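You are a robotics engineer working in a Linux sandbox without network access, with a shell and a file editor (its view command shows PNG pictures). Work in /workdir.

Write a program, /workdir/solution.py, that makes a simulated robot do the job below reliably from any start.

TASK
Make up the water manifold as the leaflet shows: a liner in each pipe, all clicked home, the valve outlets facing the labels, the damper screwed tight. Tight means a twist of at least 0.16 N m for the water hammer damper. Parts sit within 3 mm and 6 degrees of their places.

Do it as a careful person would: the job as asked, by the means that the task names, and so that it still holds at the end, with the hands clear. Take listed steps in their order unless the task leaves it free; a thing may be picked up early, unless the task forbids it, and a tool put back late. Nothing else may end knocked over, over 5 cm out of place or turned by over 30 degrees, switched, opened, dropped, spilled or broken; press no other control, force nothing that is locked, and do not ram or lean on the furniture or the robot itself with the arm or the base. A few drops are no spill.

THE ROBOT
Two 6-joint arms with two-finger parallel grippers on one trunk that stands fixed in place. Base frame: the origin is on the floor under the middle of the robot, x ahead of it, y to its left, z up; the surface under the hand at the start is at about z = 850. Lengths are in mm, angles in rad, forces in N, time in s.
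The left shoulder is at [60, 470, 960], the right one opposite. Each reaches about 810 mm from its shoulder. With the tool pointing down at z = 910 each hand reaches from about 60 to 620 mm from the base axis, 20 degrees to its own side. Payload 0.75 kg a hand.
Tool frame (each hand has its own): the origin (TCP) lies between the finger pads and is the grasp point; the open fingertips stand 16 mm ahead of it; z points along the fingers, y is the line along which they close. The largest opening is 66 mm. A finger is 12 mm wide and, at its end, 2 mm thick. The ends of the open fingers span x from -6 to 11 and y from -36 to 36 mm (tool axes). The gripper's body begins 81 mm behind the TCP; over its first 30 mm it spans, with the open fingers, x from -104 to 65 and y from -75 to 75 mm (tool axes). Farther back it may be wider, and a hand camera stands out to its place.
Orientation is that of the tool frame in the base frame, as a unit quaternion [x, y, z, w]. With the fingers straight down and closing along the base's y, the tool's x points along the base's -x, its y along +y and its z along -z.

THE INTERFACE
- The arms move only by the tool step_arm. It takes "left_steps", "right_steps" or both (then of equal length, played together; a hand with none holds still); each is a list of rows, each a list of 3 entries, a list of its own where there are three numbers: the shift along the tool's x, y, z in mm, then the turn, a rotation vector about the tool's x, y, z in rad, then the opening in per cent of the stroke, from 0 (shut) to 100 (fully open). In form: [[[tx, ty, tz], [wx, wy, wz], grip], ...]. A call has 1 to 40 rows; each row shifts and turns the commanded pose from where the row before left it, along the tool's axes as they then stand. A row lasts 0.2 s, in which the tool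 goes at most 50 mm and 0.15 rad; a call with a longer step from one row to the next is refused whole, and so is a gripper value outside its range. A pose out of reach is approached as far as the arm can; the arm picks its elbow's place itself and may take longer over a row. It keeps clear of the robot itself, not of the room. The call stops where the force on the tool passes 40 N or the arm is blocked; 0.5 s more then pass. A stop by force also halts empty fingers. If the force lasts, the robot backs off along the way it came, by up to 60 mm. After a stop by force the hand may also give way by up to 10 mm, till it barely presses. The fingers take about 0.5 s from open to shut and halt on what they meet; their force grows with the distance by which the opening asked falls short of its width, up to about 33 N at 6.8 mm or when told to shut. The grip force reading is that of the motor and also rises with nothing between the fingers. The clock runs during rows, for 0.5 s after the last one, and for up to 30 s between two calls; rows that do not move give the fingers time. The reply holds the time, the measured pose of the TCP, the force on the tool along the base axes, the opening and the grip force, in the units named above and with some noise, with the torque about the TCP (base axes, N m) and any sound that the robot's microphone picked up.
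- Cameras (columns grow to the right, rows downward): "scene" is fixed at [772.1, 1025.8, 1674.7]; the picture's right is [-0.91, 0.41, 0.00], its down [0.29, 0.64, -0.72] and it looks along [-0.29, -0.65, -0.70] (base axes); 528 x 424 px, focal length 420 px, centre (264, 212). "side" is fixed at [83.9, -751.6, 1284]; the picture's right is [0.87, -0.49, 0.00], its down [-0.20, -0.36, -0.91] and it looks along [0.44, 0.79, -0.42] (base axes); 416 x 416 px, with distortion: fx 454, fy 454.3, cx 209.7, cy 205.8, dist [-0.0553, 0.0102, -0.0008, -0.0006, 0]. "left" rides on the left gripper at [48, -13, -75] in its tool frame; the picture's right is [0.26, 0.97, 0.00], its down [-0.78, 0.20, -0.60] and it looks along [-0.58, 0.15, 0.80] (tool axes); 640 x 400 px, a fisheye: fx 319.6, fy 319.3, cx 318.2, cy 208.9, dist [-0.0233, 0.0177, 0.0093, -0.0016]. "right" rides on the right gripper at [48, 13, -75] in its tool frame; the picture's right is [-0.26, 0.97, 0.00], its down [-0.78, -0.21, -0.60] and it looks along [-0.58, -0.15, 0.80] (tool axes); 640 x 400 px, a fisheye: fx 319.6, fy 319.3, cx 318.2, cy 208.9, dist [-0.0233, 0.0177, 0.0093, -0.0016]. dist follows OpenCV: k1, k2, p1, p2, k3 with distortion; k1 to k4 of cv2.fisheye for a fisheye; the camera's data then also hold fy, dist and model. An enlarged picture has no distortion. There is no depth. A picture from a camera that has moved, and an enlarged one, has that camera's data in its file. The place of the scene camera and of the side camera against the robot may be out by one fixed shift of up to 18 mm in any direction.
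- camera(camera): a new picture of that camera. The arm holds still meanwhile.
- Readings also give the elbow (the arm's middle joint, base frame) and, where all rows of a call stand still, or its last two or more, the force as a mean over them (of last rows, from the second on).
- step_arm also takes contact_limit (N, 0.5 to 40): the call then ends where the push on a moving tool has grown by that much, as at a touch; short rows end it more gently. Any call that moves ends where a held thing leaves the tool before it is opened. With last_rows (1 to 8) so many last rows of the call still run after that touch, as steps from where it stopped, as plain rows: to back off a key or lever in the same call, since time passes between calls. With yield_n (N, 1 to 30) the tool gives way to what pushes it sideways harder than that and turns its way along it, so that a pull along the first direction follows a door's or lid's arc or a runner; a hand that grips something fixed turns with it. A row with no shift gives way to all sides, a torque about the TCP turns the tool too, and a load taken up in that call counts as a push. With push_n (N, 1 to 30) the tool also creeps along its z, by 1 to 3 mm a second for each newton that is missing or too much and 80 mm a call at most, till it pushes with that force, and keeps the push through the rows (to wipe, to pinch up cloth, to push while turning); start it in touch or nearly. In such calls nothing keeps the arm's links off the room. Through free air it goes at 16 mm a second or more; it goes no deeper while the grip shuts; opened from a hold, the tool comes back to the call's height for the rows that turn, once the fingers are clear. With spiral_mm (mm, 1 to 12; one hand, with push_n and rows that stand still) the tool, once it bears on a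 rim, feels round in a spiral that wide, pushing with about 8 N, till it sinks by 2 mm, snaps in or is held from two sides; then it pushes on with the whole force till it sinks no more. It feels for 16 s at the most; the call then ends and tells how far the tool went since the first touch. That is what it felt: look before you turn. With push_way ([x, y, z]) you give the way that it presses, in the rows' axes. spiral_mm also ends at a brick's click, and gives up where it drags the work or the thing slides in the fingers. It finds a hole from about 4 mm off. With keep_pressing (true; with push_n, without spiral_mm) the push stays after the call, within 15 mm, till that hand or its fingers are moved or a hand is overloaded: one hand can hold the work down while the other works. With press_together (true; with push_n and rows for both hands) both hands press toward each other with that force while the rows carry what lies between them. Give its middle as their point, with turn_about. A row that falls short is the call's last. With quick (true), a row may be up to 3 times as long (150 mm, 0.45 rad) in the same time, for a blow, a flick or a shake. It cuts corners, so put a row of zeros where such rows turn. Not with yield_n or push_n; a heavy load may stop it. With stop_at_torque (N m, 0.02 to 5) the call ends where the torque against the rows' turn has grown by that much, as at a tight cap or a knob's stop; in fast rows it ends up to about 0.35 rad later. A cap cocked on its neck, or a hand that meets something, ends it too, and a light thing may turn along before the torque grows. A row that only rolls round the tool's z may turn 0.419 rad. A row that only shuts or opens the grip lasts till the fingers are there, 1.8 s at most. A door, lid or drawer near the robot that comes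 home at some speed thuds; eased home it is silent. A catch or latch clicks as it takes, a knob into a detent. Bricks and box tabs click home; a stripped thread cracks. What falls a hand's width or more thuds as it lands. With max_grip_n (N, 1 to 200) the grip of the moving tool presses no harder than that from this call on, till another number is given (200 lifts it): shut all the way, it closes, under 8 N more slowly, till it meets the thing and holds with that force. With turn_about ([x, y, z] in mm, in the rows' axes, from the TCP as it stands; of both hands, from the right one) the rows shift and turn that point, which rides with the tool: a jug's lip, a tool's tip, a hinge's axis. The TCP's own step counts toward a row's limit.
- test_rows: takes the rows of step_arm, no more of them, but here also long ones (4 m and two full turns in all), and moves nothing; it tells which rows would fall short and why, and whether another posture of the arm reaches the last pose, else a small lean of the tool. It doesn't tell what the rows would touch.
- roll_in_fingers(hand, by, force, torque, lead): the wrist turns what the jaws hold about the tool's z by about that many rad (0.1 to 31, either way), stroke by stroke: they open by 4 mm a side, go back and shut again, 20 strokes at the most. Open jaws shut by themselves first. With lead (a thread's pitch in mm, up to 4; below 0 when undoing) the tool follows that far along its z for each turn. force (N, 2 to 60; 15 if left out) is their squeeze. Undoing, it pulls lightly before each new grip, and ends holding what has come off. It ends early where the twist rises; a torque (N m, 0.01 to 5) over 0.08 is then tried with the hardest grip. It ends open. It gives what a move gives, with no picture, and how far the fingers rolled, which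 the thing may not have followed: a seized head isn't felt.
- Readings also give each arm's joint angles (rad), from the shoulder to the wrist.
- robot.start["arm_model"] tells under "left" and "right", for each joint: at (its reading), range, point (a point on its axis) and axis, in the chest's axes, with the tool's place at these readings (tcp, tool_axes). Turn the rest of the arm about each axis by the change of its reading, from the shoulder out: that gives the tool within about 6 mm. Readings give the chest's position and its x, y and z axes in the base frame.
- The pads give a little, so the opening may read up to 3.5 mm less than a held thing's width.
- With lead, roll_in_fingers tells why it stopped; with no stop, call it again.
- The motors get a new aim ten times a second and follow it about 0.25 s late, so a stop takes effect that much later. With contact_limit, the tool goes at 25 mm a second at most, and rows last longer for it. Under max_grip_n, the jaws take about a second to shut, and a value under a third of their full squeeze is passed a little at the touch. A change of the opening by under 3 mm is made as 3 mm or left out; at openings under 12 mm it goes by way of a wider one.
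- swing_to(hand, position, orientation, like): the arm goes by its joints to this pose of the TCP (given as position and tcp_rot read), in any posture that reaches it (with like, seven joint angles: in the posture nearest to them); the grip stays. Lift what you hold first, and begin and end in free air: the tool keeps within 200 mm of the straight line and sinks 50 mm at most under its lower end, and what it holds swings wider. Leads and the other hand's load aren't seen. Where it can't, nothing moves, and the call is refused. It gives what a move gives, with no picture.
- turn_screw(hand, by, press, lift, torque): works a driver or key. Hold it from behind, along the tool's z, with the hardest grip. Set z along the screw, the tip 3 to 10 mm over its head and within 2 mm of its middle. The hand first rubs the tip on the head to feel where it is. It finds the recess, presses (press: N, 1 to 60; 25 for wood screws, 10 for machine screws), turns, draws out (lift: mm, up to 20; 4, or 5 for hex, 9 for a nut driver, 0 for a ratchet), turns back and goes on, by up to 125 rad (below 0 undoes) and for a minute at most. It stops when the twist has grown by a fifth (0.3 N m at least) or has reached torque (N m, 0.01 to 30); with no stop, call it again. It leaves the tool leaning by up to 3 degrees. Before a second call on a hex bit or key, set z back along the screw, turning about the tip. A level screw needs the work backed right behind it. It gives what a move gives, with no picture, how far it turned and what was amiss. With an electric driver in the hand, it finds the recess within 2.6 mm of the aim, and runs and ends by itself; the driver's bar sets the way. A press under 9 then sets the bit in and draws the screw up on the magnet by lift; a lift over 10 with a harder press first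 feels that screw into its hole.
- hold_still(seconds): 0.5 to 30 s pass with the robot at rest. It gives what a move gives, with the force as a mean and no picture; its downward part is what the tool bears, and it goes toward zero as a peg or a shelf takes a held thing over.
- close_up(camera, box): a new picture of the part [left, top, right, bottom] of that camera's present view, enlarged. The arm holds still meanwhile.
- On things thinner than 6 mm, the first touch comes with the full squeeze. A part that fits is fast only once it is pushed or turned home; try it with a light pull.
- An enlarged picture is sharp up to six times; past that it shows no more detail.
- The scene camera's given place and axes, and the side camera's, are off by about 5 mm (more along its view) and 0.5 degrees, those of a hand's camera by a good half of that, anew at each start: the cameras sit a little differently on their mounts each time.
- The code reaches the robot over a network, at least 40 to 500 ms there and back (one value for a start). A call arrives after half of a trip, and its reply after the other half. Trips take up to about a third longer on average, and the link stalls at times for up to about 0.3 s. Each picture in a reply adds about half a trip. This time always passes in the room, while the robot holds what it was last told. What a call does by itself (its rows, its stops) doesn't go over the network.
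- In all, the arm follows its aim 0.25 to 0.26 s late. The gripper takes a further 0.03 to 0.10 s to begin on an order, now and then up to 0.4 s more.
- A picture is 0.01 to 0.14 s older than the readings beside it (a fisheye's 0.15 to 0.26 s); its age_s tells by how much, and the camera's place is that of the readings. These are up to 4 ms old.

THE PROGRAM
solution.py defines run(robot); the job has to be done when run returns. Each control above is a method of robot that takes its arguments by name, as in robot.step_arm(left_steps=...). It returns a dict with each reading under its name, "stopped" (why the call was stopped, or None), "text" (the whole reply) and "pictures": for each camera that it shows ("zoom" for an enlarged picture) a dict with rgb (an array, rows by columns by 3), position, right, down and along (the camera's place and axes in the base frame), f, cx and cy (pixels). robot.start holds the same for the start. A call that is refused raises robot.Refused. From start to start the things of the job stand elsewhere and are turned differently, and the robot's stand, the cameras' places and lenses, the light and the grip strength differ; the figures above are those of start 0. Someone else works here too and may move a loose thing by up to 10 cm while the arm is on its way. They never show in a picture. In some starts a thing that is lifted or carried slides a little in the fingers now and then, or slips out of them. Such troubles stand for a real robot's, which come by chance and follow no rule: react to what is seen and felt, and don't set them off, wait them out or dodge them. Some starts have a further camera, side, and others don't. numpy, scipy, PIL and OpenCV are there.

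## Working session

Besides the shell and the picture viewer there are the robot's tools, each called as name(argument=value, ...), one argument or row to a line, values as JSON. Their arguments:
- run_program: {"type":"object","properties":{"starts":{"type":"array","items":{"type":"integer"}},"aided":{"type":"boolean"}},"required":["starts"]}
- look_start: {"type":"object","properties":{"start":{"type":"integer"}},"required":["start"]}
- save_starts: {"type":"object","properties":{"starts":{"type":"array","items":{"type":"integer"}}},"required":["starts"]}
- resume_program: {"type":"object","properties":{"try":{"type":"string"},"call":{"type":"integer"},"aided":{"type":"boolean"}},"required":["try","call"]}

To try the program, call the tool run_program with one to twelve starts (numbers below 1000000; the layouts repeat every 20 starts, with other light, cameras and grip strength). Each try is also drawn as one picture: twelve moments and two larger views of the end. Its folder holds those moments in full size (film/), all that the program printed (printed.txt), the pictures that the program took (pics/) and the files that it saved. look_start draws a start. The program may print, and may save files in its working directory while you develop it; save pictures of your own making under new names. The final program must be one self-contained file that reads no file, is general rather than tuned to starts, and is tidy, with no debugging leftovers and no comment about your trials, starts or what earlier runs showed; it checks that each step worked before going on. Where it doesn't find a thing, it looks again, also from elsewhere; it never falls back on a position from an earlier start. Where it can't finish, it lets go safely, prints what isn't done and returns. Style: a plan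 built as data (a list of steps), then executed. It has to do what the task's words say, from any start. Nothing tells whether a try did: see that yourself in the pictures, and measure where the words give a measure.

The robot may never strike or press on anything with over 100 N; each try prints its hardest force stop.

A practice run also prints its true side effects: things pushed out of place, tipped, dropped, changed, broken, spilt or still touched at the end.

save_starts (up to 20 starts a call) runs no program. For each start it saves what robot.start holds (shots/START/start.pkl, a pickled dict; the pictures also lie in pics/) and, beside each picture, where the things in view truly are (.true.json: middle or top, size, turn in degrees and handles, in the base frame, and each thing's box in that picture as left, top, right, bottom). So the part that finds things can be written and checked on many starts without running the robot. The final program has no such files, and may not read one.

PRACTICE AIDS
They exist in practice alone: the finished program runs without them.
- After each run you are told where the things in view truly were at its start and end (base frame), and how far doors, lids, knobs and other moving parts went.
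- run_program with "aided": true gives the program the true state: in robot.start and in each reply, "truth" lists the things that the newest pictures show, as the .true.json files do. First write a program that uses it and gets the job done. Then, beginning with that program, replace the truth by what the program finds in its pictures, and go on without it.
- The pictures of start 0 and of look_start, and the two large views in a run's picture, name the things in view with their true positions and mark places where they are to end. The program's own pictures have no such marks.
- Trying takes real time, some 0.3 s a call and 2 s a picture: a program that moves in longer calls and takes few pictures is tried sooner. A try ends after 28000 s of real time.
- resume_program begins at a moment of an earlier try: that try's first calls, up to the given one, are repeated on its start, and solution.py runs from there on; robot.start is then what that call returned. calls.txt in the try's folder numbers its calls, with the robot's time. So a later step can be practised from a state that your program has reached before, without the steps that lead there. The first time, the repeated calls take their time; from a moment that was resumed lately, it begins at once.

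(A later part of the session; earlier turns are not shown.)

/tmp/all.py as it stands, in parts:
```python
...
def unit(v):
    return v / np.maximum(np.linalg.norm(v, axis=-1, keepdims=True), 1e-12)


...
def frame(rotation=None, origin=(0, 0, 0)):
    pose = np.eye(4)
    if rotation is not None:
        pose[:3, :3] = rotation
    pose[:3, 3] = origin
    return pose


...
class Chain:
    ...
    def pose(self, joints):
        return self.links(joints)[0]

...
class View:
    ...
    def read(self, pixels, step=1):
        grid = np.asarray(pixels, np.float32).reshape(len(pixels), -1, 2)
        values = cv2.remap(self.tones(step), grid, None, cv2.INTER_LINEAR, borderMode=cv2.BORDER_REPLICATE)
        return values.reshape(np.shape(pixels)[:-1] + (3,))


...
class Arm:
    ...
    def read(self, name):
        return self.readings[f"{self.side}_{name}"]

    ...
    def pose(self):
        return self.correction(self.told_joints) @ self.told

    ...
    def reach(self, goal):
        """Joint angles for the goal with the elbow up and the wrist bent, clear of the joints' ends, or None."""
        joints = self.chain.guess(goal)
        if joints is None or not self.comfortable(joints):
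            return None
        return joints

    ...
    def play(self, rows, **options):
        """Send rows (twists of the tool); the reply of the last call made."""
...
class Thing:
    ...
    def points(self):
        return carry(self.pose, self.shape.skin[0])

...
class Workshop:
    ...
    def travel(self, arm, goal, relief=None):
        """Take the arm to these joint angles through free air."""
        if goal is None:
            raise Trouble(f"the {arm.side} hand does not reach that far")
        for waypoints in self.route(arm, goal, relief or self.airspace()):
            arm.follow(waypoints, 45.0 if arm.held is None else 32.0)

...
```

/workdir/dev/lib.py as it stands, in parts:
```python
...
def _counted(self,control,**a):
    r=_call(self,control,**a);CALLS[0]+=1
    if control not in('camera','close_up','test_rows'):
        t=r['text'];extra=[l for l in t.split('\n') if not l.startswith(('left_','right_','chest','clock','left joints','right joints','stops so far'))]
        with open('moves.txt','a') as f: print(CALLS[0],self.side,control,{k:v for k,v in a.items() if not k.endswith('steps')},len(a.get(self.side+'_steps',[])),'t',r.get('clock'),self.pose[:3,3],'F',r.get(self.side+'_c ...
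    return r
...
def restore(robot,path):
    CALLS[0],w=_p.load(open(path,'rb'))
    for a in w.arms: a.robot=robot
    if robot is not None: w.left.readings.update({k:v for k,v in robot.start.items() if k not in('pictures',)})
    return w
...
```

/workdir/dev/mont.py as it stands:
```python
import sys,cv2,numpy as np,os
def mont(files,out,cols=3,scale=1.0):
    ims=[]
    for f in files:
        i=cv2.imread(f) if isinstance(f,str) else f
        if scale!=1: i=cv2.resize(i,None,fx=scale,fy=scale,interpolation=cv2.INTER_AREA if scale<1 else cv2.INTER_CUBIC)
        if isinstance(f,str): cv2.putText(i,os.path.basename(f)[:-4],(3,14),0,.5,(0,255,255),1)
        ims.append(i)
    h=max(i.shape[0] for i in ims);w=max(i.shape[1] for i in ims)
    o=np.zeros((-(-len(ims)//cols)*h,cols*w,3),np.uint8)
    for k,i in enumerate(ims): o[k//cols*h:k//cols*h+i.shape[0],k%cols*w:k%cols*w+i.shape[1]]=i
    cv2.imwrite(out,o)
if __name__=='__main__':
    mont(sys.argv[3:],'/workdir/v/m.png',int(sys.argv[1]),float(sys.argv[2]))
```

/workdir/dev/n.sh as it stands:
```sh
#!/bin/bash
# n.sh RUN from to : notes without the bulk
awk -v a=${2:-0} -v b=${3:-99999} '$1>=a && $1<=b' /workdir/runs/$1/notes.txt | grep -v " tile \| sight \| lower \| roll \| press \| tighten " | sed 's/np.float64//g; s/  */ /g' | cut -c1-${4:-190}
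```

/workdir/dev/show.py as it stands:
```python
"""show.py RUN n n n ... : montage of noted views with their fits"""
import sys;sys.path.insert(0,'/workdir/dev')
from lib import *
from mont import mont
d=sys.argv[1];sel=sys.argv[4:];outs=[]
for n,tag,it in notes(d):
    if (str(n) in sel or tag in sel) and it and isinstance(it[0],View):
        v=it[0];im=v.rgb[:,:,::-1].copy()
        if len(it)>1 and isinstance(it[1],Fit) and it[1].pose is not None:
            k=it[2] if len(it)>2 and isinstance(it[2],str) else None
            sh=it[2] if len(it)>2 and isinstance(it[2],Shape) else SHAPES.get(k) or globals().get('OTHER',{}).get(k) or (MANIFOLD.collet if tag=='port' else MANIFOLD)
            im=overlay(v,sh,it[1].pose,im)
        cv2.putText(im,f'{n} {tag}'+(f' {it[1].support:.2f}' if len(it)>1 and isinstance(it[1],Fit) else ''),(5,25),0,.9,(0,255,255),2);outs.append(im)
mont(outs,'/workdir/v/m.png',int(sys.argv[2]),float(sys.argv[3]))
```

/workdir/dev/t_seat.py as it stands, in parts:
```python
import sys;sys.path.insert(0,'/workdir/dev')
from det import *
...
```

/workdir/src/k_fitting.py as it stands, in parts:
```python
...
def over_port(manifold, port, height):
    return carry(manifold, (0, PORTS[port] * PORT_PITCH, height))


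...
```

```bash
cd /workdir; grep -n "STEP long" runs/025_start0/notes.txt; dev/n.sh 025_start0 100 175 170 | head -70
```

```text
114:114 STEP long pipe on the washer port 368.20 cp 1 call 232
103 regrip view fit 0.97/107 damper [-2.54 0.38 -1.44] [-8.47 1.41 -0.2 ]
104 take damper 30.40 33.40 [5.2, -9.1, 0.0]
112 base view fit 0.91/252 [-0.27 -0.43 -1.84 -3.89 0.24 -0.9 ]
113 fitted view fit 0.97/117 damper [-0.08 0.38 45.48 1.25 0.3 -0.18] [0.97, 0.96, 0.49, 0.38] True
114 STEP long pipe on the washer port 368.20 cp 1 call 232
115 hold long pipe [391.86 404.78 920.5 ] left top 150 -25 0 113 31.00 4.03
116 inspect view fit 0.68/180 long pipe [ 0.32 -0.03 0.12 -1.85 1.8 -1.76] [0.68]
117 inspect view fit 0.74/182 long pipe [ 0.5 0.67 0.29 -1.63 1.16 0.32] [0.74]
118 take long pipe 13.20 33.30 [7.1, -2.1, -0.5]
119 seat view fit 0.93/219 long pipe [164.23 -44.56 -35.52 47.22 0.29 110.83] [ 3.14 -0.62 -3.36] [-0.43 -0. -0.9 ]
120 yaw 0.00 0.11
121 seat view fit 0.97/222 long pipe [163.43 -44.2 -36.85 50.36 -0.33 107.47] [ 1.28 1.25 -0.33] [-0.43 -0. -0.9 ]
122 target view fit 0.00/0 [ 0. 0. 0. 0. -0. 0.]
123 spot view fit 0.00/0
124 spot view fit 0.80/549
125 TROUBLE long pipe on the washer port the place for the long pipe was not where it had been
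126 yaw 345.00 0.14
127 seat view fit 0.96/222 long pipe [163.35 -44.19 -37.01 51.64 0.92 107.14] [ 0.06 -0.03 -0.08] [-0.43 -0. -0.9 ]
128 target view fit 0.00/0 [ 0. 0. 0. 0. -0. 0.]
129 spot view fit 0.75/508
130 TROUBLE long pipe on the washer port the place for the long pipe was not where it had been
131 yaw 315.00 0.15
132 seat view fit 0.97/222 long pipe [163.5 -44.25 -36.69 51.7 0.89 107.06] [ 0.22 -0.86 -0.14] [-0.43 -0. -0.9 ]
133 target view fit 0.00/0 [ 0. 0. 0. -0. -0. 0.]
134 spot view fit 0.74/514
135 TROUBLE long pipe on the washer port the place for the long pipe was not where it had been
136 yaw 15.00 0.15
137 seat view fit 0.96/222 long pipe [163.48 -44.25 -36.88 51.92 0.03 106.92] [-0.83 1.06 0.22] [-0.43 -0. -0.9 ]
138 target view fit 0.00/0 [0. 0. 0. 0. 0. 0.]
139 spot view fit 0.74/531
140 TROUBLE long pipe on the washer port the place for the long pipe was not where it had been
141 yaw 330.00 0.15
142 seat view fit 0.97/222 long pipe [163.49 -44.28 -36.85 51.09 1.09 107.14] [ 0.82 -0.75 -0.12] [-0.43 -0. -0.9 ]
143 target view fit 0.00/0 [ 0. 0. 0. -0. 0. 0.]
144 spot view fit 0.75/509
145 TROUBLE long pipe on the washer port the place for the long pipe was not where it had been
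146 yaw 300.00 0.21
147 seat view fit 0.98/222 long pipe [163.55 -44.31 -36.83 51.91 0.34 107.02] [ 0.23 -0.71 0.2 ] [-0.43 0. -0.9 ]
148 target view fit 0.00/0 [0. 0. 0. 0. 0. 0.]
149 spot view fit 0.75/513
150 TROUBLE long pipe on the washer port the place for the long pipe was not where it had been
151 yaw 30.00 0.23
152 seat view fit 0.97/223 long pipe [163.55 -44.33 -36.96 52.14 -0.37 107.23] [-1.15 1.38 0.26] [-0.43 -0. -0.9 ]
153 target view fit 0.00/0 [0. 0. 0. 0. 0. 0.]
154 spot view fit 0.73/524
155 TROUBLE long pipe on the washer port the place for the long pipe was not where it had been
156 yaw 285.00 0.25
157 seat view fit 0.98/222 long pipe [163.48 -44.28 -36.87 50.99 1.01 107.49] [ 1.31 -1.56 -0.56] [-0.43 0. -0.9 ]
158 target view fit 0.00/0 [0. 0. 0. 0. 0. 0.]
159 spot view fit 0.71/394
160 TROUBLE long pipe on the washer port the place for the long pipe was not where it had been
161 yaw 270.00 0.27
162 seat view fit 0.97/222 long pipe [163.47 -44.34 -37.19 52.3 -0.55 106.93] [-0.14 -0.14 -0.23] [-0.43 0. -0.9 ]
163 target view fit 0.00/0 [0. 0. 0. 0. 0. 0.]
164 spot view fit 0.71/398
165 TROUBLE long pipe on the washer port the place for the long pipe was not where it had been
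166 yaw 45.00 0.29
167 seat view fit 0.94/222 long pipe [163.56 -44.35 -36.94 52.16 -0.69 106.7 ] [-1.11 1.36 0.99] [-0.43 -0. -0.9 ]
168 target view fit 0.00/0 [0. 0. 0. 0. 0. 0.]
169 spot view fit 0.74/521
170 TROUBLE long pipe on the washer port the place for the long pipe was not where it had been
171 yaw 255.00 0.31
172 seat view fit 0.97/218 long pipe [163.53 -44.31 -36.75 51.05 0.67 107.69] [-2.37 -2.07 1.82] [-0.4 0. -0.92]
173 target view fit 1.00/8 [ 0. 0. -0. -0.56 -0.1 0. ]
```

```bash
cd /workdir; python3 dev/show.py runs/025_start0 3 0.6 116 121 122 173 103 113
```

```text
(no output)
```

View /workdir/v/m.png

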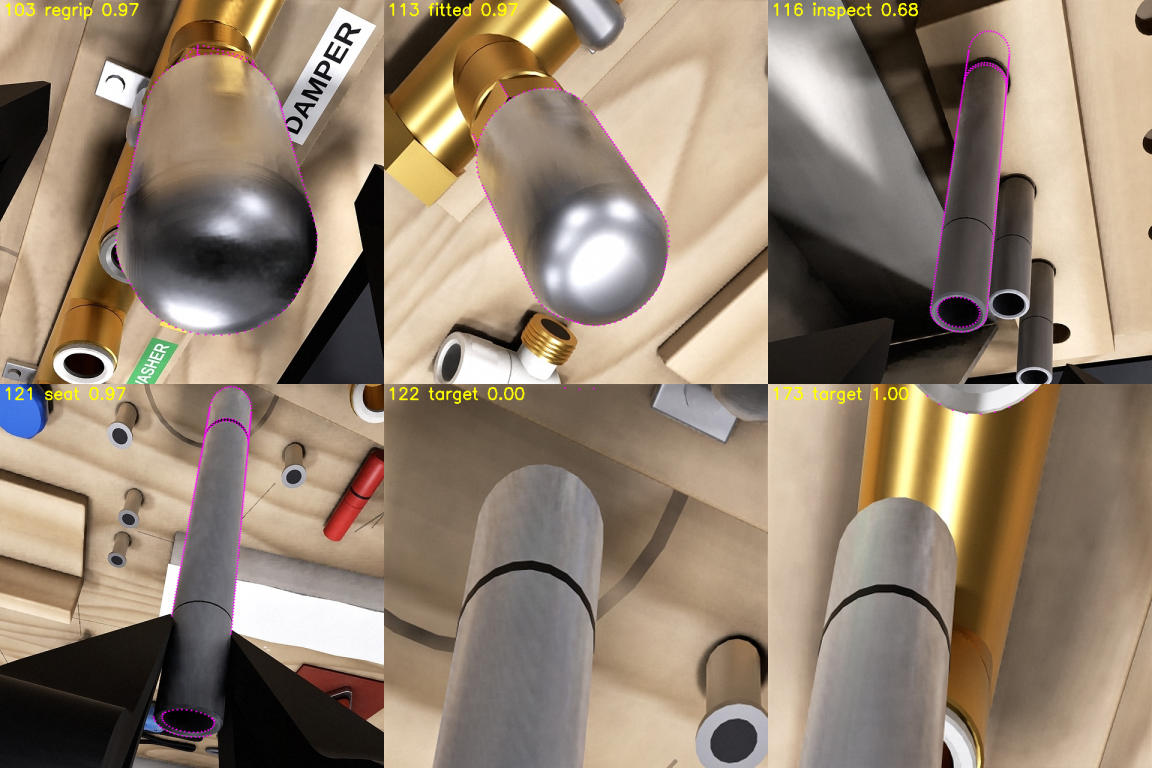

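```bash
cd /workdir; for s in 0 1 3 9; do echo == $s; awk '/STEP/{st=$3" "$4" "$5" "$6} / press /{last=$0} / fitted /{print st, "|", $5, $(NF-12), $(NF-11),$(NF-10),$(NF-9),$(NF-8),$(NF-7),$(NF-6),$(NF-5), $NF}' runs/025_start$s/notes.txt | grep -v "^liner.*False" | cut -c1-130 | head -24; done; grep -c snap runs/025_start0/moves.txt
```

```text
== 0
damper on the damper | 0.97/117 0.97/117 damper [-0.08 0.38 45.48 1.25 0.3 -0.18] True
long pipe on the | 0.97/201 pipe [ 0.12 0.37 -0. 0.01 0.05 0.39] True
short pipe on the | 0.98/147 pipe [ 0.16 0.57 0. -0.17 -0.06 1.02] False
short pipe on the | 0.99/149 [ 0.19 0.6 0. -0.07 -0.04 0.1 ] True
short pipe on the | 0.98/151 pipe [ 0.16 0.64 -0.01 0.13 -0.09 1.04] True
pipe stub on the | 0.91/118 pipe stub [-0.06 0. 0.01 -0.43 0.3 -0.81] True
stop end on the | 0.77/107 stop end [-0.4 -0.4 -0.01 0.68 -0.08 0.55] True
valve on the sink | 0.79/205 valve [ 0.23 -0.37 -1.1 0.12 -0.51 -0.19] True
valve on the dishes | 0.77/206 valve [-0.25 0.03 -0.55 0.98 -0.14 0.4 ] True
valve on the washer | 0.75/206 0.75/206 valve [-0.56 0.02 -0.28 0.99 -0.58 0.64] True
blue wheel on the | 0.81/142 blue wheel [-0.1 -0.22 6.51 -0.04 -0.2 0.46] True
yellow wheel on the | 0.79/146 wheel [ 0.73 0.21 25.13 0.15 -0.46 0.37] True
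green wheel on the | 0.78/145 green wheel [-0.51 0.7 24.63 0.57 0.49 0.55] True
damper on the damper | 0.97/120 [ 0.23 0.67 45.31 -0.48 0.27 -0.2 ] True
green wheel on the | 0.80/145 green wheel [-0.49 0.35 23.67 0.35 0.23 0.65] True
blue wheel on the | 0.81/148 [ 0.06 0.02 5.47 0.06 -0.19 0.7 ] True
yellow wheel on the | 0.80/146 wheel [ 0.4 0.15 -6.46 -0.01 -0.24 0.41] True
stop end on the | 0.73/107 stop end [-0.03 -0.41 -0.01 0.28 -0.13 0.03] True
== 1
damper on the damper | 0.93/118 [ 0.22 0.73 41.03 0.13 0.23 0.4 ] True
long pipe on the | 0.94/194 pipe [-0.01 0.5 -0.02 0.13 -0.04 1.2 ] True
short pipe on the | 0.95/147 short pipe [-0.31 0.79 -0.02 0.59 -0.43 0.82] True
short pipe on the | 0.96/150 short pipe [-0.09 0.43 -0.01 0.4 0.7 2.23] False
short pipe on the | 0.97/151 pipe [ 0.29 0.26 -0.01 0.18 0.2 0.34] True
pipe stub on the | 0.91/116 stub [ 0.05 -0.4 0. -0.27 0.11 -1.73] True
stop end on the | 0.76/110 stop end [-0.68 -0.64 -0.01 0.8 -0.15 0.21] True
valve on the sink | 0.75/207 0.75/207 valve [-0.92 -0.42 -0.1 0.71 -0.65 1.08] True
valve on the dishes | 0.77/207 0.77/207 valve [-0.14 -0.21 -0.51 0.74 0.26 1.31] True
valve on the washer | 0.73/204 0.73/204 valve [-0.53 0.36 0.02 1.22 -0.66 1.36] True
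blue wheel on the | 0.75/143 blue wheel [-0.75 0.22 -7.28 0.38 0.27 0.93] True
yellow wheel on the | 0.71/142 wheel [ 0.75 -0.7 10.61 -0.16 -0.68 0.15] True
green wheel on the | 0.73/141 wheel [ 0.06 0.85 16. 0.75 0.24 0.76] True
damper on the damper | 0.97/120 damper [ 0.14 0.34 40.77 -0.5 0.01 -0.92] True
green wheel on the | 0.72/144 wheel [ 0.23 0.35 15.91 0.02 -0.33 -0.68] True
blue wheel on the | 0.76/145 blue wheel [-0.74 0.56 27.25 0.69 0.38 1.23] True
yellow wheel on the | 0.72/143 [ 0.39 -0.19 8.16 -0.34 -0.63 1.2 ] True
stop end on the | 0.77/114 stop end [-0.07 -0.33 -0. 0.53 -0.32 -0.17] True
== 3
damper on the damper | 0.97/125 [ 0.08 0.46 -5.41 -0.38 0.09 1. ] True
long pipe on the | 0.98/204 long pipe [-0.08 -0.22 0.01 -0.26 -0.03 0.09] True
short pipe on the | 0.99/145 pipe [ 0.04 0.17 0. -0.11 -0.23 0.27] True
short pipe on the | 0.99/150 pipe [ 0.22 0.23 0. -0.16 -0.59 -0.73] True
pipe stub on the | 0.90/118 pipe stub [-0.09 -0.1 0.02 -0.53 0.25 -0.94] True
stop end on the | 0.77/108 stop end [-0.28 -0.1 -0. 0.59 -0.16 0.63] True
valve on the sink | 0.81/203 0.81/203 valve [-0.15 -0.47 -0.88 0.41 -0.17 1.22] True
valve on the dishes | 0.73/202 valve [ 0.05 0.06 -0.36 0.71 -0.04 0.44] True
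valve on the washer | 0.79/208 valve [ 0.11 -0.24 -0.06 0.8 -0.26 0.44] True
blue wheel on the | 0.80/145 wheel [-0.92 -0.14 24.36 -0.12 0.57 0.9 ] True
yellow wheel on the | 0.79/146 wheel [ 0.61 0.82 -6.06 0.23 -0.53 0.77] True
== 9
damper on the damper | 0.94/122 damper [-0.23 0.47 -1.67 -0.17 0.19 0.4 ] True
long pipe on the | 0.94/204 long pipe [-0.15 0.38 -0.01 0.35 -0.16 0.97] True
short pipe on the | 0.96/149 pipe [-0.09 -0.05 -0.01 0.16 -0.17 0.4 ] True
short pipe on the | 0.96/147 pipe [ 0.18 0.38 0. -0.04 -0.03 -0.22] True
pipe stub on the | 0.89/117 pipe stub [-0.07 -0.49 0. -0.45 0.14 -1.69] True
11
```

```bash
cd /workdir; for s in 0 1; do grep -B14 "met the rim" runs/025_start$s/notes.txt | sed 's/  */ /g' | cut -c1-130 | grep -v "^--"; done
```

```text
371 lower [-0.31 -0.27 8.08] [1.9, -2.2, 0.8] [-0.09 0.03 0.16]
372 lower [-0.89 -0.58 7.09] [3.4, -3.7, 2.6] [-0.09 0.04 0.15]
373 lower [-0.99 -0.68 5.99] [3.9, -2.6, 2.5] [-0.08 0.02 -0.32]
374 lower [-0.88 -1.06 3.27] [2.3, -3.9, 3.4] [-0.08 0.03 -0.11]
375 lower [-0.7 -0.75 3.16] [2.2, -3.8, 2.6] [-0.08 0.02 -0.11]
376 lower [0.27 0.2 3.17] [3.6, -3.6, 3.4] [-0.09 0.02 0.12]
377 lower [0.5 1.35 1.32] [4.3, -3.7, 4.0] [0.14 0.02 0.23]
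378 lower [0.31 1.15 1.23] [2.3, -2.2, 3.0] [0.14 0.02 0.12]
379 lower [0.21 1.16 1.23] [1.0, 0.0, 1.2] [0.14 0.02 0. ]
380 lower [-0.76 0.15 1.23] [-0.3, 0.8, 0.6] [ 0.14 0.02 -0.11]
381 lower [-2.18 -1.53 1.24] [-2.4, 2.5, -0.6] [-0.2 -0.32 -0.24]
382 lower [ 0.36 -1.99 1.15] [0.7, -1.1, 1.7] [-0.42 0.25 -0.26]
383 lower [ 0.62 -2.11 0.85] [3.3, -2.9, 8.2] [-0.43 0.37 -0.15]
384 lower [ 0.49 -1.67 0.82] [4.4, -5.5, 12.7] [-0.54 0.37 -0.04]
385 TROUBLE liner on the washer port the liner met the rim
389 lower [ 6.17 -1.15 5.1 ] [7.5, -6.8, 4.1] [ 0.29 -0.47 0.04]
390 lower [ 0.33 -1.27 2.89] [7.1, -5.8, 3.6] [ 0.22 -0.2 0. ]
391 lower [-0.85 0.04 2.7 ] [6.1, -6.5, 3.5] [ 0.21 -0.19 0.11]
392 lower [-0.85 -0.77 2.83] [6.2, -5.2, 3.7] [-0.2 0.09 -0.03]
393 lower [-0.46 -0.16 2.83] [5.0, -5.2, 2.2] [-0.21 0.09 0.08]
394 lower [0.39 0.31 2.33] [4.8, -4.4, 2.8] [-0.19 0.2 0.07]
395 lower [0.67 1.06 0.97] [1.5, -1.5, -0.1] [-0.06 0.28 -0.28]
396 lower [0.68 1.16 0.98] [2.5, -2.0, 0.9] [-0.06 0.28 -0.28]
397 lower [-1.1 1.94 1.19] [-4.1, 3.5, -4.3] [ 0.11 -0.07 0.31]
398 lower [-0.48 0.81 2.85] [-5.5, 5.5, -5.2] [-0.1 0.08 0.32]
399 lower [-0.7 0.55 1.45] [-3.2, 3.8, -1.8] [-0.02 -0.17 0.32]
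400 lower [ 0.59 -1.26 0.92] [-1.0, 1.0, 1.4] [-0.2 0.2 0.07]
401 lower [ 0.88 -2.54 1.03] [3.3, -2.3, 9.1] [-0.12 0.66 -0.28]
402 lower [ 0.57 -2.36 0.94] [3.7, -2.2, 10.8] [-0.12 0.65 -0.52]
403 TROUBLE liner on the washer port the liner met the rim
182 lower [-0.62 -0.37 3.33] [4.7, -8.7, 0.9] [-0.22 -0.03 0.04]
183 lower [-0.73 -0.47 3.23] [5.0, -7.7, 1.2] [-0.22 -0.04 0.05]
184 lower [-0.46 -0.03 3.43] [1.6, -1.4, -1.8] [-0.25 0.08 0.06]
185 lower [-0.46 -0.03 3.53] [-0.2, 0.6, -1.0] [-0.25 0.08 0.06]
186 lower [-0.35 -0.18 3.54] [-0.1, -0.1, -1.2] [-0.27 0.09 -0.05]
187 lower [ 0.75 -0.5 3.34] [-1.4, 3.0, 0.3] [-0.47 0.03 0.11]
188 lower [ 0.71 -0.19 3.14] [-1.5, 3.2, 0.1] [-0.34 0.05 0.19]
189 lower [-0.81 1.8 2.24] [-3.3, 5.0, -1.0] [ 0.25 0.01 -0.05]
190 lower [-0.92 1.54 0.86] [-3.5, 7.1, -3.0] [ 0.46 -0.02 -0.22]
191 lower [-0.81 1.46 0.96] [-2.9, 5.4, -1.3] [ 0.46 -0.02 -0.22]
192 lower [ 1.22 -2.41 0.67] [-0.2, 0.3, 1.4] [-0.36 -0.2 0.31]
193 lower [ 1.63 -2.73 -0.23] [0.3, -4.0, 6.4] [-0.44 0.02 0.23]
194 lower [ 1.68 -2.67 -0.28] [1.9, -6.5, 9.1] [-0.6 0.48 0.07]
195 lower [ 1.68 -2.75 -0.28] [2.5, -8.0, 11.7] [-0.82 0.43 0.13]
196 TROUBLE short pipe on the dishes port the short pipe met the rim
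699 lower [-0.36 -0.01 7.34] [7.3, -4.6, 3.2] [ 0.16 0.25 -0.03]
700 lower [-0.04 0.57 5.14] [6.5, -3.5, 2.8] [ 0.16 0.25 -0.11]
701 lower [0.2 1.03 4.73] [4.6, -3.0, 3.4] [0.27 0.17 0.3 ]
702 lower [0.19 1.13 4.63] [2.7, -1.5, 3.4] [0.27 0.17 0.3 ]
703 lower [0.53 1.34 3.03] [1.7, -1.3, 2.5] [ 0.34 0.12 -0.02]
704 lower [-0.96 0.5 2.14] [-1.9, 2.1, -1.0] [ 0.05 -0.1 -0.01]
705 lower [-1.52 0.4 1.44] [-4.1, 2.0, -1.9] [-0.24 -0.32 -0.01]
706 lower [-1.54 -0.68 1.48] [-1.6, 1.3, 0.6] [-0.29 -0. -0. ]
707 lower [-0.88 -0.7 1.47] [-2.8, 1.2, -0.1] [-0.14 0.03 -0. ]
708 lower [-0.56 -0.31 1.47] [-1.4, 1.2, 0.5] [-0.14 0.04 -0. ]
709 lower [-0.08 0.13 1.16] [-4.1, 2.4, -2.2] [-0.12 0.03 0. ]
710 lower [ 1.49 -0.7 1.34] [-0.2, 0.1, 1.9] [ 0.16 0.25 -0. ]
711 lower [ 2.11 -0.72 0.63] [0.7, -0.8, 6.5] [0.3 0.28 0. ]
712 lower [ 2.45 -0.76 0.61] [2.7, -1.8, 12.4] [0.52 0.55 0. ]
713 TROUBLE blue wheel on the sink port the blue wheel met the rim
```

```bash
cd /workdir; cp solution.py dev/sol_dev.py; grep "STEP" runs/025_start0/notes.txt | sed -n 6,8p; cat > solution.py <<'E'
import sys; sys.path.insert(0,'/workdir/dev')
from lib import *
def run(robot):
    shop=restore(robot,'/workdir/runs/025_start0/cp_6.pkl'); arm=shop.left
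    spot=over_port(shop.manifold,'washer',260)
    shop.travel(arm,arm.reach(frame(DOWN,spot)))
    r=unit((spot-arm.chain.points[1])*(1,1,0));t=np.cross(Z,r);B=np.array([r,t,Z])
    p0=arm.pose[:3,3]
    for name,d in (('t',t),('r',r),('z',Z)):
        c=0
        for s in (1,1,1,1,1,-1,-1,-1,-1,-1,-1,2,2,-2,-2):
            c+=s;out=[]
            arm.play([np.r_[0,0,0,(d*s)@arm.pose[:3,:3]]]);out.append(B@(arm.pose[:3,3]-p0))
            for _ in range(2):
                arm.play([STILL]);out.append(B@(arm.pose[:3,3]-p0))
            k='rtz'.index(name)
            print(name,c,*[f'{o[k]:.2f}' for o in out],out[-1].round(1),(B@arm.read('contact_force')).round(1))
E
```

```text
310 STEP liner on the sink port 778.50 cp 5 call 526
360 STEP liner on the washer port 862.40 cp 6 call 597
468 STEP liner on the dishes port 996.70 cp 7 call 719
```

resume_program(
  try="025_start0",
  call=597,
  aided=true,
)

```text
start 0: the program ran to its end; ended at 985 s after 136 calls; force stops 0; side effects: none; picture: runs/026_start0/film.png
truly, at the start (base frame, mm): brass manifold middle [319.0, 145.0, 887.0], turned -95.0 degrees; pipe liner middle [410.0, 156.0, 863.0], turned 29.0 degrees; pipe liner middle [405.0, 259.0, 863.0], turned -145.0 degrees; pipe liner middle [503.0, 159.0, 863.0], turned -51.0 degrees; pipe liner middle [464.0, 165.0, 863.0], turned 20.0 degrees; short pipe middle [352.0, 403.0, 898.0], turned -90.0 degrees; appliance valve middle [409.0, -61.0, 862.0], turned 99.0 degrees; blue handwheel middle [414.0, 95.0, 861.0], turned 179.0 degrees; long pipe middle [396.0, 403.0, 920.0], turned -90.0 degrees; appliance valve middle [282.0, -184.0, 862.0], turned 71.0 degrees; green handwheel middle [320.0, -373.0, 861.0], turned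 -109.0 degrees; short pipe middle [308.0, 403.0, 898.0], turned -90.0 degrees; appliance valve middle [376.0, -290.0, 862.0], turned 98.0 degrees; yellow handwheel middle [304.0, -86.0, 861.0], turned 0.0 degrees; pipe stub middle [418.0, 309.0, 857.0], turned 179.0 degrees; stop end middle [387.0, -374.0, 862.0], turned 106.0 degrees
truly, at the end (base frame, mm): brass manifold middle [319.0, 146.0, 887.0], turned -98.0 degrees; pipe liner middle [343.0, 264.0, 975.0], turned 132.0 degrees; pipe liner middle [405.0, 259.0, 863.0], turned -145.0 degrees; pipe liner middle [503.0, 159.0, 863.0], turned -51.0 degrees; pipe liner middle [464.0, 165.0, 863.0], turned 20.0 degrees; short pipe middle [327.0, 145.0, 945.0], turned -174.0 degrees; appliance valve middle [409.0, -61.0, 862.0], turned 99.0 degrees; blue handwheel middle [414.0, 95.0, 861.0], turned 179.0 degrees; long pipe middle [335.0, 204.0, 967.0], turned 5.0 degrees; appliance valve middle [282.0, -184.0, 862.0], turned 71.0 degrees; green handwheel middle [320.0, -373.0, 861.0], turned -109.0 degrees; short pipe middle [343.0, 264.0, 945.0], turned 106.0 degrees; appliance valve middle [376.0, -290.0, 862.0], turned 98.0 degrees; yellow handwheel middle [304.0, -86.0, 861.0], turned 0.0 degrees; pipe stub middle [319.0, 86.0, 932.0], turned -111.0 degrees; stop end middle [387.0, -374.0, 862.0], turned 106.0 degrees
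t 1 -0.05 0.01 -0.06 [-0.1 -0.1  1. ] [-6.2 -0.2 -4. ]
t 2 0.02 0.01 0.08 [0.1 0.1 1.2] [-4.7 -1.6 -3.4]
t 3 1.05 1.08 1.14 [0.1 1.1 1.2] [-4.7  0.4 -2.4]
t 4 2.10 2.10 2.10 [0.1 2.1 1.4] [-4.3  0.1 -2.4]
t 5 3.21 3.23 3.30 [0.3 3.3 1.5] [-4.2 -0.2 -3.4]
t 4 3.22 3.22 3.22 [0.4 3.2 1.7] [-3.4 -0.1 -1.8]
t 3 3.22 3.22 3.14 [0.5 3.1 1.8] [-4.7 -0.4 -1.4]
t 2 2.21 2.21 2.14 [0.5 2.1 2. ] [-2.2  0.1 -0.6]
t 1 2.06 2.06 2.00 [0.5 2.  2. ] [-0.8  0.5 -0.7]
t 0 0.45 0.24 0.17 [0.8 0.2 2. ] [-1.1  0.1 -2. ]
t -1 -0.86 -0.86 -0.84 [ 0.6 -0.8  1.9] [-1.6  0.8 -1.7]
t 1 -0.84 -0.79 -0.78 [ 0.5 -0.8  1.7] [2.2 0.  2.1]
t 3 1.12 1.12 1.18 [0.4 1.2 1.5] [-1.4  0.6 -0.6]
t 1 1.11 1.11 1.19 [0.2 1.2 1.4] [ 2.2 -0.1  1.2]
t -1 -0.15 -0.64 -0.71 [ 0.3 -0.7  1.5] [-0.6  1.2  0.7]
r 1 0.26 0.26 0.33 [ 0.3 -0.8  1.5] [-2.3 -0.2 -1.5]
r 2 0.40 0.44 0.52 [ 0.5 -0.8  1.6] [-6.1 -0.2 -2.7]
r 3 2.06 2.13 2.18 [ 2.2 -0.8  1.8] [-6.7 -0.3 -3.9]
r 4 2.80 2.93 3.02 [ 3.  -1.1  2. ] [-6.5  0.1 -5.1]
r 5 3.16 3.23 3.30 [ 3.3 -1.1  2. ] [-4.9  0.8 -2.6]
r 4 3.37 3.37 3.38 [ 3.4 -1.1  2.2] [-4.4 -0.7 -2.2]
r 3 3.38 3.30 3.30 [ 3.3 -1.1  2.1] [2.3 0.4 1.7]
r 2 3.23 3.15 3.16 [ 3.2 -1.1  1.8] [1.5 0.2 2. ]
r 1 3.09 3.02 2.72 [ 2.7 -1.4  1.6] [4.  0.2 2.7]
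r 0 1.83 1.75 1.68 [ 1.7 -1.1 -0.4] [ 6.4 -0.1  4.6]
r -1 1.06 0.93 0.91 [ 0.9 -1.2 -1.8] [8.1 0.7 4. ]
r 1 0.84 0.91 0.91 [ 0.9 -1.2 -1.6] [ 1.3 -0.2  0.3]
r 3 2.03 2.10 2.18 [ 2.2 -1.3  1.7] [-5.2 -0.1 -4.4]
r 1 2.17 2.17 2.19 [ 2.2 -1.2  1.6] [2.4 0.8 1.6]
r -1 1.35 1.27 1.20 [ 1.2 -1.3 -0.6] [7.1 0.5 4.3]
z 1 -0.64 -0.64 -0.65 [ 0.9 -1.3 -0.6] [ 6.1 -0.2  2.1]
z 2 -0.65 -0.47 -0.36 [ 0.8 -1.3 -0.4] [ 0.9 -0.9 -2.6]
z 3 -0.25 -0.05 0.15 [ 0.6 -1.6  0.1] [ 1.4  0.1 -1.1]
z 4 0.08 0.28 0.47 [-0.3 -1.4  0.5] [-2.3 -0.3 -4.2]
z 5 0.67 1.95 2.15 [-0.1 -1.5  2.1] [-2.   0.2 -3.4]
z 4 2.45 2.55 2.65 [-0.2 -1.4  2.7] [-2.9 -1.3 -3.9]
z 3 2.75 2.84 2.84 [-0.2 -1.5  2.8] [ 2.5 -1.   0.4]
z 2 2.24 2.14 2.05 [ 0.1 -1.5  2. ] [5.2 0.  4. ]
z 1 1.55 1.45 1.35 [ 0.2 -1.3  1.4] [ 5.9 -0.7  4.1]
z 0 1.15 1.05 0.93 [ 0.3 -1.5  0.9] [4.9 0.9 4.5]
z -1 -0.57 -0.86 -0.86 [ 0.6 -1.4 -0.9] [6.2 0.3 3.2]
z 1 -0.96 -0.86 -0.76 [ 0.5 -1.5 -0.8] [2.3 0.8 0.4]
z 3 -0.42 -0.23 -0.03 [-0.9 -1.5 -0. ] [-1.8  0.2 -4.2]
z 1 0.16 0.16 0.16 [-0.9 -1.8  0.2] [1.1 0.8 0.9]
z -1 0.02 -0.08 -0.19 [ 0.5 -1.8 -0.2] [4.6 0.  3.5]
```

```bash
cd /workdir; cp dev/sol_dev.py solution.py; grep -n "STEP\|TROUBLE" runs/025_start3/notes.txt | tail -14 | cut -c1-140; a=$(grep "STEP stop end" runs/025_start3/notes.txt | head -1 | cut -d' ' -f1); dev/n.sh 025_start3 $a 9999 180 | grep -v " base \| yaw \| target \| fitted " | head -90
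```

```text
423:423 STEP liner on the spare port 858.60 cp 8 call 661
461:461 TROUBLE liner on the spare port the liner was not yet home
476:476 TROUBLE liner on the spare port the liner was not yet home
480:480 STEP stop end on the spare port 944.20 cp 9 call 737
517:517 STEP valve on the sink port 1029.60 cp 10 call 802
522:522 TROUBLE valve on the sink port the right hand was stopped on its way
556:556 STEP valve on the dishes port 1136.50 cp 11 call 883
597:597 STEP valve on the washer port 1217.70 cp 12 call 951
637:637 STEP blue wheel on the sink port 1306.00 cp 13 call 1020
666:666 STEP yellow wheel on the dishes port 1352.10 cp 14 call 1060
672:672 TROUBLE yellow wheel on the dishes port a finger met something beside the yellow wheel
721:721 STEP green wheel on the washer port 1464.30 cp 15 call 1153
745:745 TROUBLE green wheel on the washer port the green wheel is not where it was seen
764:764 TROUBLE green wheel on the washer port the green wheel is not where it was seen
480 STEP stop end on the spare port 944.20 cp 9 call 737
481 hold stop end [ 426.41 -126.59 861.98] right side 180 0 0 6 41.00 3.31
482 inspect view fit 0.95/95 stop end [ 0.35 -0.65 -0.01 0.36 1.14 -0.36] [0.95, 0.57]
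483 inspect view fit 0.93/95 stop end [-0.04 -0.31 -0. 0.52 -0.13 -0.02] [0.93, 0.62]
484 take stop end 24.00 32.50 [-0.7, 0.3, 4.2]
485 seat view fit 0.97/76 stop end [129.31 -0.1 125.04 -5.44 0.44 8.32] [ 0.35 -1.05 0.24] [ 1. 0.01 -0.04]
486 meeting top 4 618 [[ -0.29 0.8 -0.53] [ 332.06 -74.07 1018.87]]
487 seat view fit 0.78/75 stop end [-129.28 -0.97 -124.44 -5.09 -0.61 8.56] [ 1.27 0.69 -0.27] [ 1. 0.01 -0.02]
488 taker view fit 0.74/117 stop end [ 0.94 0.01 -0. -1.19 -0.83 2.5 ]
489 taker view fit 0.76/119 stop end [-0.06 -0.12 -0. -0.45 -0.04 -0.6 ]
490 take stop end 23.50 33.00 [2.1, -5.2, 4.6]
491 seat view fit 0.90/94 stop end [ 127.48 -126.89 -0.13 1.7 -0.32 31.03] [-0.35 0.17 -0.29] [ 0. -0.01 -1. ]
493 seat view fit 0.89/94 stop end [ 127.35 -126.76 0.81 1.35 -0.15 30.74] [0.56 0.6 0.37] [-0. -0.01 -1. ]
517 STEP valve on the sink port 1029.60 cp 10 call 802
518 hold valve [453.35 2.02 861.96] right side 180 0 12 11 35.00 5.25
519 inspect view fit 0.89/183 valve [ 0.24 0.62 0.81 1.66 -0.04 2.19] [0.89]
520 inspect view fit 0.88/182 valve [-0.26 0.03 0. -0.92 -0.72 -0.04] [0.88]
521 take valve 23.80 32.90 [-7.3, -8.6, 0.5]
522 TROUBLE valve on the sink port the right hand was stopped on its way
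523 hold valve [ 460.49 -207.98 861.96] right side 180 0 0 7 35.00 5.97
524 inspect view fit 0.85/174 valve [ 0.06 0.47 0.1 -0.38 -0.91 -0.12] [0.85]
525 inspect view fit 0.88/174 valve [ 0.14 -0.13 -0.62 0.23 0.27 -0.28] [0.88]
526 take valve 23.50 33.30 [-1.9, -0.2, 0.4]
527 seat view fit 0.91/164 valve [-72.37 66.65 -72.71 -6.41 1.12 5.26] [-0.55 -1.46 -0.56] [1. 0.01 0.01]
528 meeting top 4 637 [[ -0.36 0.79 -0.49] [ 330.74 -70.37 1018.36]]
529 seat view fit 0.84/157 valve [-72.42 66.47 -71.81 -6.96 -0.33 4.69] [1.47 0.56 0.53] [1. 0.01 0.01]
530 taker view fit 0.79/204 valve [ 0.04 0.04 1.15 -0.54 1.24 1.16]
531 taker view fit 0.83/204 valve [-0.35 -0.12 -0.14 0.83 -0.03 -0.17]
532 take valve 23.50 32.50 [-0.3, -0.1, 0.2]
533 seat view fit 0.81/169 valve [-179.98 -0.97 -0.57 -0.25 -0.24 43.29] [ 0.67 0.31 -1.2 ] [-0. 0. -1.]
535 seat view fit 0.82/172 valve [-179.96 -0.31 0.03 0.42 0.08 42.09] [0.3 0.64 0.59] [ 0.01 0. -1. ]
556 STEP valve on the dishes port 1136.50 cp 11 call 883
557 hold valve [517.32 -25.8 861.96] right side 180 0 24 11 30.00 6.73
558 inspect view fit 0.90/204 valve [ 0.33 0.32 1.31 0.22 -0.64 1.28] [0.9]
559 inspect view fit 0.90/180 valve [-0.18 -0.05 0.33 0.05 -0.3 0.13] [0.9]
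560 take valve 23.10 33.20 [-8.0, -8.1, 0.8]
561 seat view fit 0.90/151 valve [-53.2 78.03 -53.21 -10.14 -0.25 9.1 ] [1.3 0.7 0.93] [ 1. -0. -0.02]
562 meeting top 2 316 [[ -0.4 0.76 -0.52] [ 332.02 -73.49 1022.75]]
563 seat view fit 0.83/151 valve [-52.51 79.88 -51.43 -8.83 0.45 10.03] [ 0.52 -0.36 -0.37] [ 1. -0. -0.01]
564 taker view fit 0.80/204 valve [-0.59 -0.2 -1.34 0.36 0.97 0.63]
565 taker view fit 0.78/203 valve [-0.21 -0.35 -0.11 0.77 -0.29 -0.57]
566 take valve 23.50 33.20 [2.3, -5.4, 0.0]
567 seat view fit 0.80/176 valve [-179.78 -2.66 0.33 2.44 -1.65 43.94] [ 1.47 1.59 -2.44] [-0. 0.01 -1. ]
569 seat view fit 0.82/174 valve [-179.33 -2.47 0. 3.91 -0.05 41.5 ] [0.45 0.7 0.37] [-0. 0.01 -1. ]
597 STEP valve on the washer port 1217.70 cp 12 call 951
600 confirm valve [453.69 -2.75 863.68] [(0.7337216462633168), (0.7815459020007361)] [array([453.97, -3. , 861.96])]
601 hold valve [453.97 -3. 861.96] right side 180 0 12 11 41.00 4.39
602 inspect view fit 0.89/183 valve [ 0.35 0.21 0.52 0.65 -0.33 1.06] [0.89]
603 inspect view fit 0.90/182 valve [-0.07 0.15 -1.02 -0.85 -1.6 -0.06] [0.9]
604 touch [-1.43 -0.95 11.15] [5.1, 6.8, 0.7] [-0.13, 0.13, -0.05]
605 take valve 23.30 33.30 [-4.9, -5.0, 1.1]
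606 seat view fit 0.89/151 valve [-63.11 72.86 -62.69 -9.65 -0.65 7.71] [-0.02 1.02 -1.11] [ 1. -0.02 -0.01]
607 meeting top 4 643 [[ -0.36 0.8 -0.47] [ 332.19 -70.45 1021.5 ]]
608 seat view fit 0.82/151 valve [-62.52 74.39 -63.44 -9.67 0.38 6.6 ] [ 0.77 -0.21 -0.59] [ 1. -0.02 0.03]
609 taker view fit 0.80/205 valve [-1.38 0.14 -3.01 0.78 2.17 1.04]
610 taker view fit 0.79/203 valve [-0.54 -0.68 0.01 -0.08 -0.92 0.07]
611 take valve 23.50 33.60 [-2.0, 3.9, -0.1]
612 seat view fit 0.78/166 valve [179.66 -1.24 -0.71 1.3 1.59 44.37] [ 0.12 -0.72 0.25] [-0. -0.02 -1. ]
614 seat view fit 0.83/166 valve [179.1 -3.66 -0.2 1.42 0.88 44.61] [-0.27 0.6 -0.26] [ 0. -0.02 -1. ]
637 STEP blue wheel on the sink port 1306.00 cp 13 call 1020
638 hold blue wheel [373.1 -7.32 860.43] left top 300 0 0 15 48.50 0.28
639 inspect view fit 0.85/152 blue wheel [ 0.03 0.44 13.42 -0.46 -1.57 0.03] [0.85]
640 inspect view fit 0.81/144 blue wheel [ 0.02 -0.23 0.75 -0.06 0.82 0.48] [0.81]
641 take blue wheel 32.60 33.40 [-1.0, 2.6, 0.2]
642 seat view fit 0.84/119 blue wheel [-133.43 -118.32 -0.3 0.51 0.16 22.79] [ 0.59 -0.23 -0.05] [-0.02 0.01 -1. ]
644 seat view fit 0.84/119 blue wheel [-133.03 -119.45 0.49 1.1 -0.06 22.74] [-1.07 0.5 -0.03] [-0.02 0.01 -1. ]
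666 STEP yellow wheel on the dishes port 1352.10 cp 14 call 1060
667 hold yellow wheel [367.05 -90.03 866.43] left top 300 -16 0 15 48.50 1.27
668 inspect view fit 0.87/138 yellow wheel [ 1.56 0.09 8.59 1.37 -2.81 -7.05] [0.87]
669 touch [-2.48 0.37 48.93] [0.3, -0.4, -1.5] [-0.15, -0.1, -0.02]
670 touch [ 0.85 0.57 54.06] [3.5, -6.2, 1.0] [-0.15, -0.1, -0.01]
671 blocked [-9.54 1.97 0.56] [0.17, 0.03, -0.02] [-0.11, -0.03, -0.01] 0.08 [-6.2, 11.9, -0.9] [0.87 0.5 0. ]
672 TROUBLE yellow wheel on the dishes port a finger met something beside the yellow wheel
673 hold yellow wheel [369.76 -92.31 859.43] right top 30 0 0 15 48.50 6.60
674 inspect view fit 0.75/153 yellow wheel [ 0.17 -0.36 5.41 0.44 2.28 0.18] [0.75]
675 inspect view fit 0.82/144 yellow wheel [ 0.5 0.77 31.06 -0.04 0.34 -0.18] [0.82]
676 take yellow wheel 32.10 33.70 [0.7, -0.4, 0.3]
677 seat view fit 0.84/115 yellow wheel [ 63.07 168.06 -1.27 -2.02 -0.18 20.01] [ 0.08 -0.13 -0.48] [ 0. -0. -1.]
678 set down yellow wheel right 1 [350 0] 30.00 1.13
679 seat view fit 0.87/116 yellow wheel [ 61.35 168.98 -0.3 -1.93 -0.31 19.53] [0.08 0.38 0.45] [-0. -0.01 -1. ]
688 hold yellow wheel [351.93 2.83 860.55] left top 300 0 0 15 48.50 0.13
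689 inspect view fit 0.84/153 yellow wheel [ 0.23 0.21 -3.03 -1.03 -2.08 -0.34] [0.84]
690 inspect view fit 0.80/144 yellow wheel [ 0.47 0.31 -0.3 -0.33 0.42 0.27] [0.8]
691 take yellow wheel 32.10 33.10 [0.1, -0.6, 1.8]
692 seat view fit 0.82/116 yellow wheel [160.05 82.04 -0.5 0.78 1.56 21.12] [ 0.48 -1.93 -0.19] [-0.02 0.01 -1. ]
694 seat view fit 0.86/118 yellow wheel [-159.63 -81.54 0.95 1.26 -0.37 20.92] [0.19 0.43 1.97] [-0.02 0. -1. ]
721 STEP green wheel on the washer port 1464.30 cp 15 call 1153
722 hold green wheel [ 497.49 -145.12 860.43] right top 75 0 0 15 48.50 5.29
723 inspect view fit 0.83/153 green wheel [ 0.53 -0.64 24.55 -0.04 1.41 -1.84] [0.83]
724 inspect view fit 0.83/144 green wheel [-0.26 0.5 0.08 -0.03 -0.13 0.26] [0.83]
```

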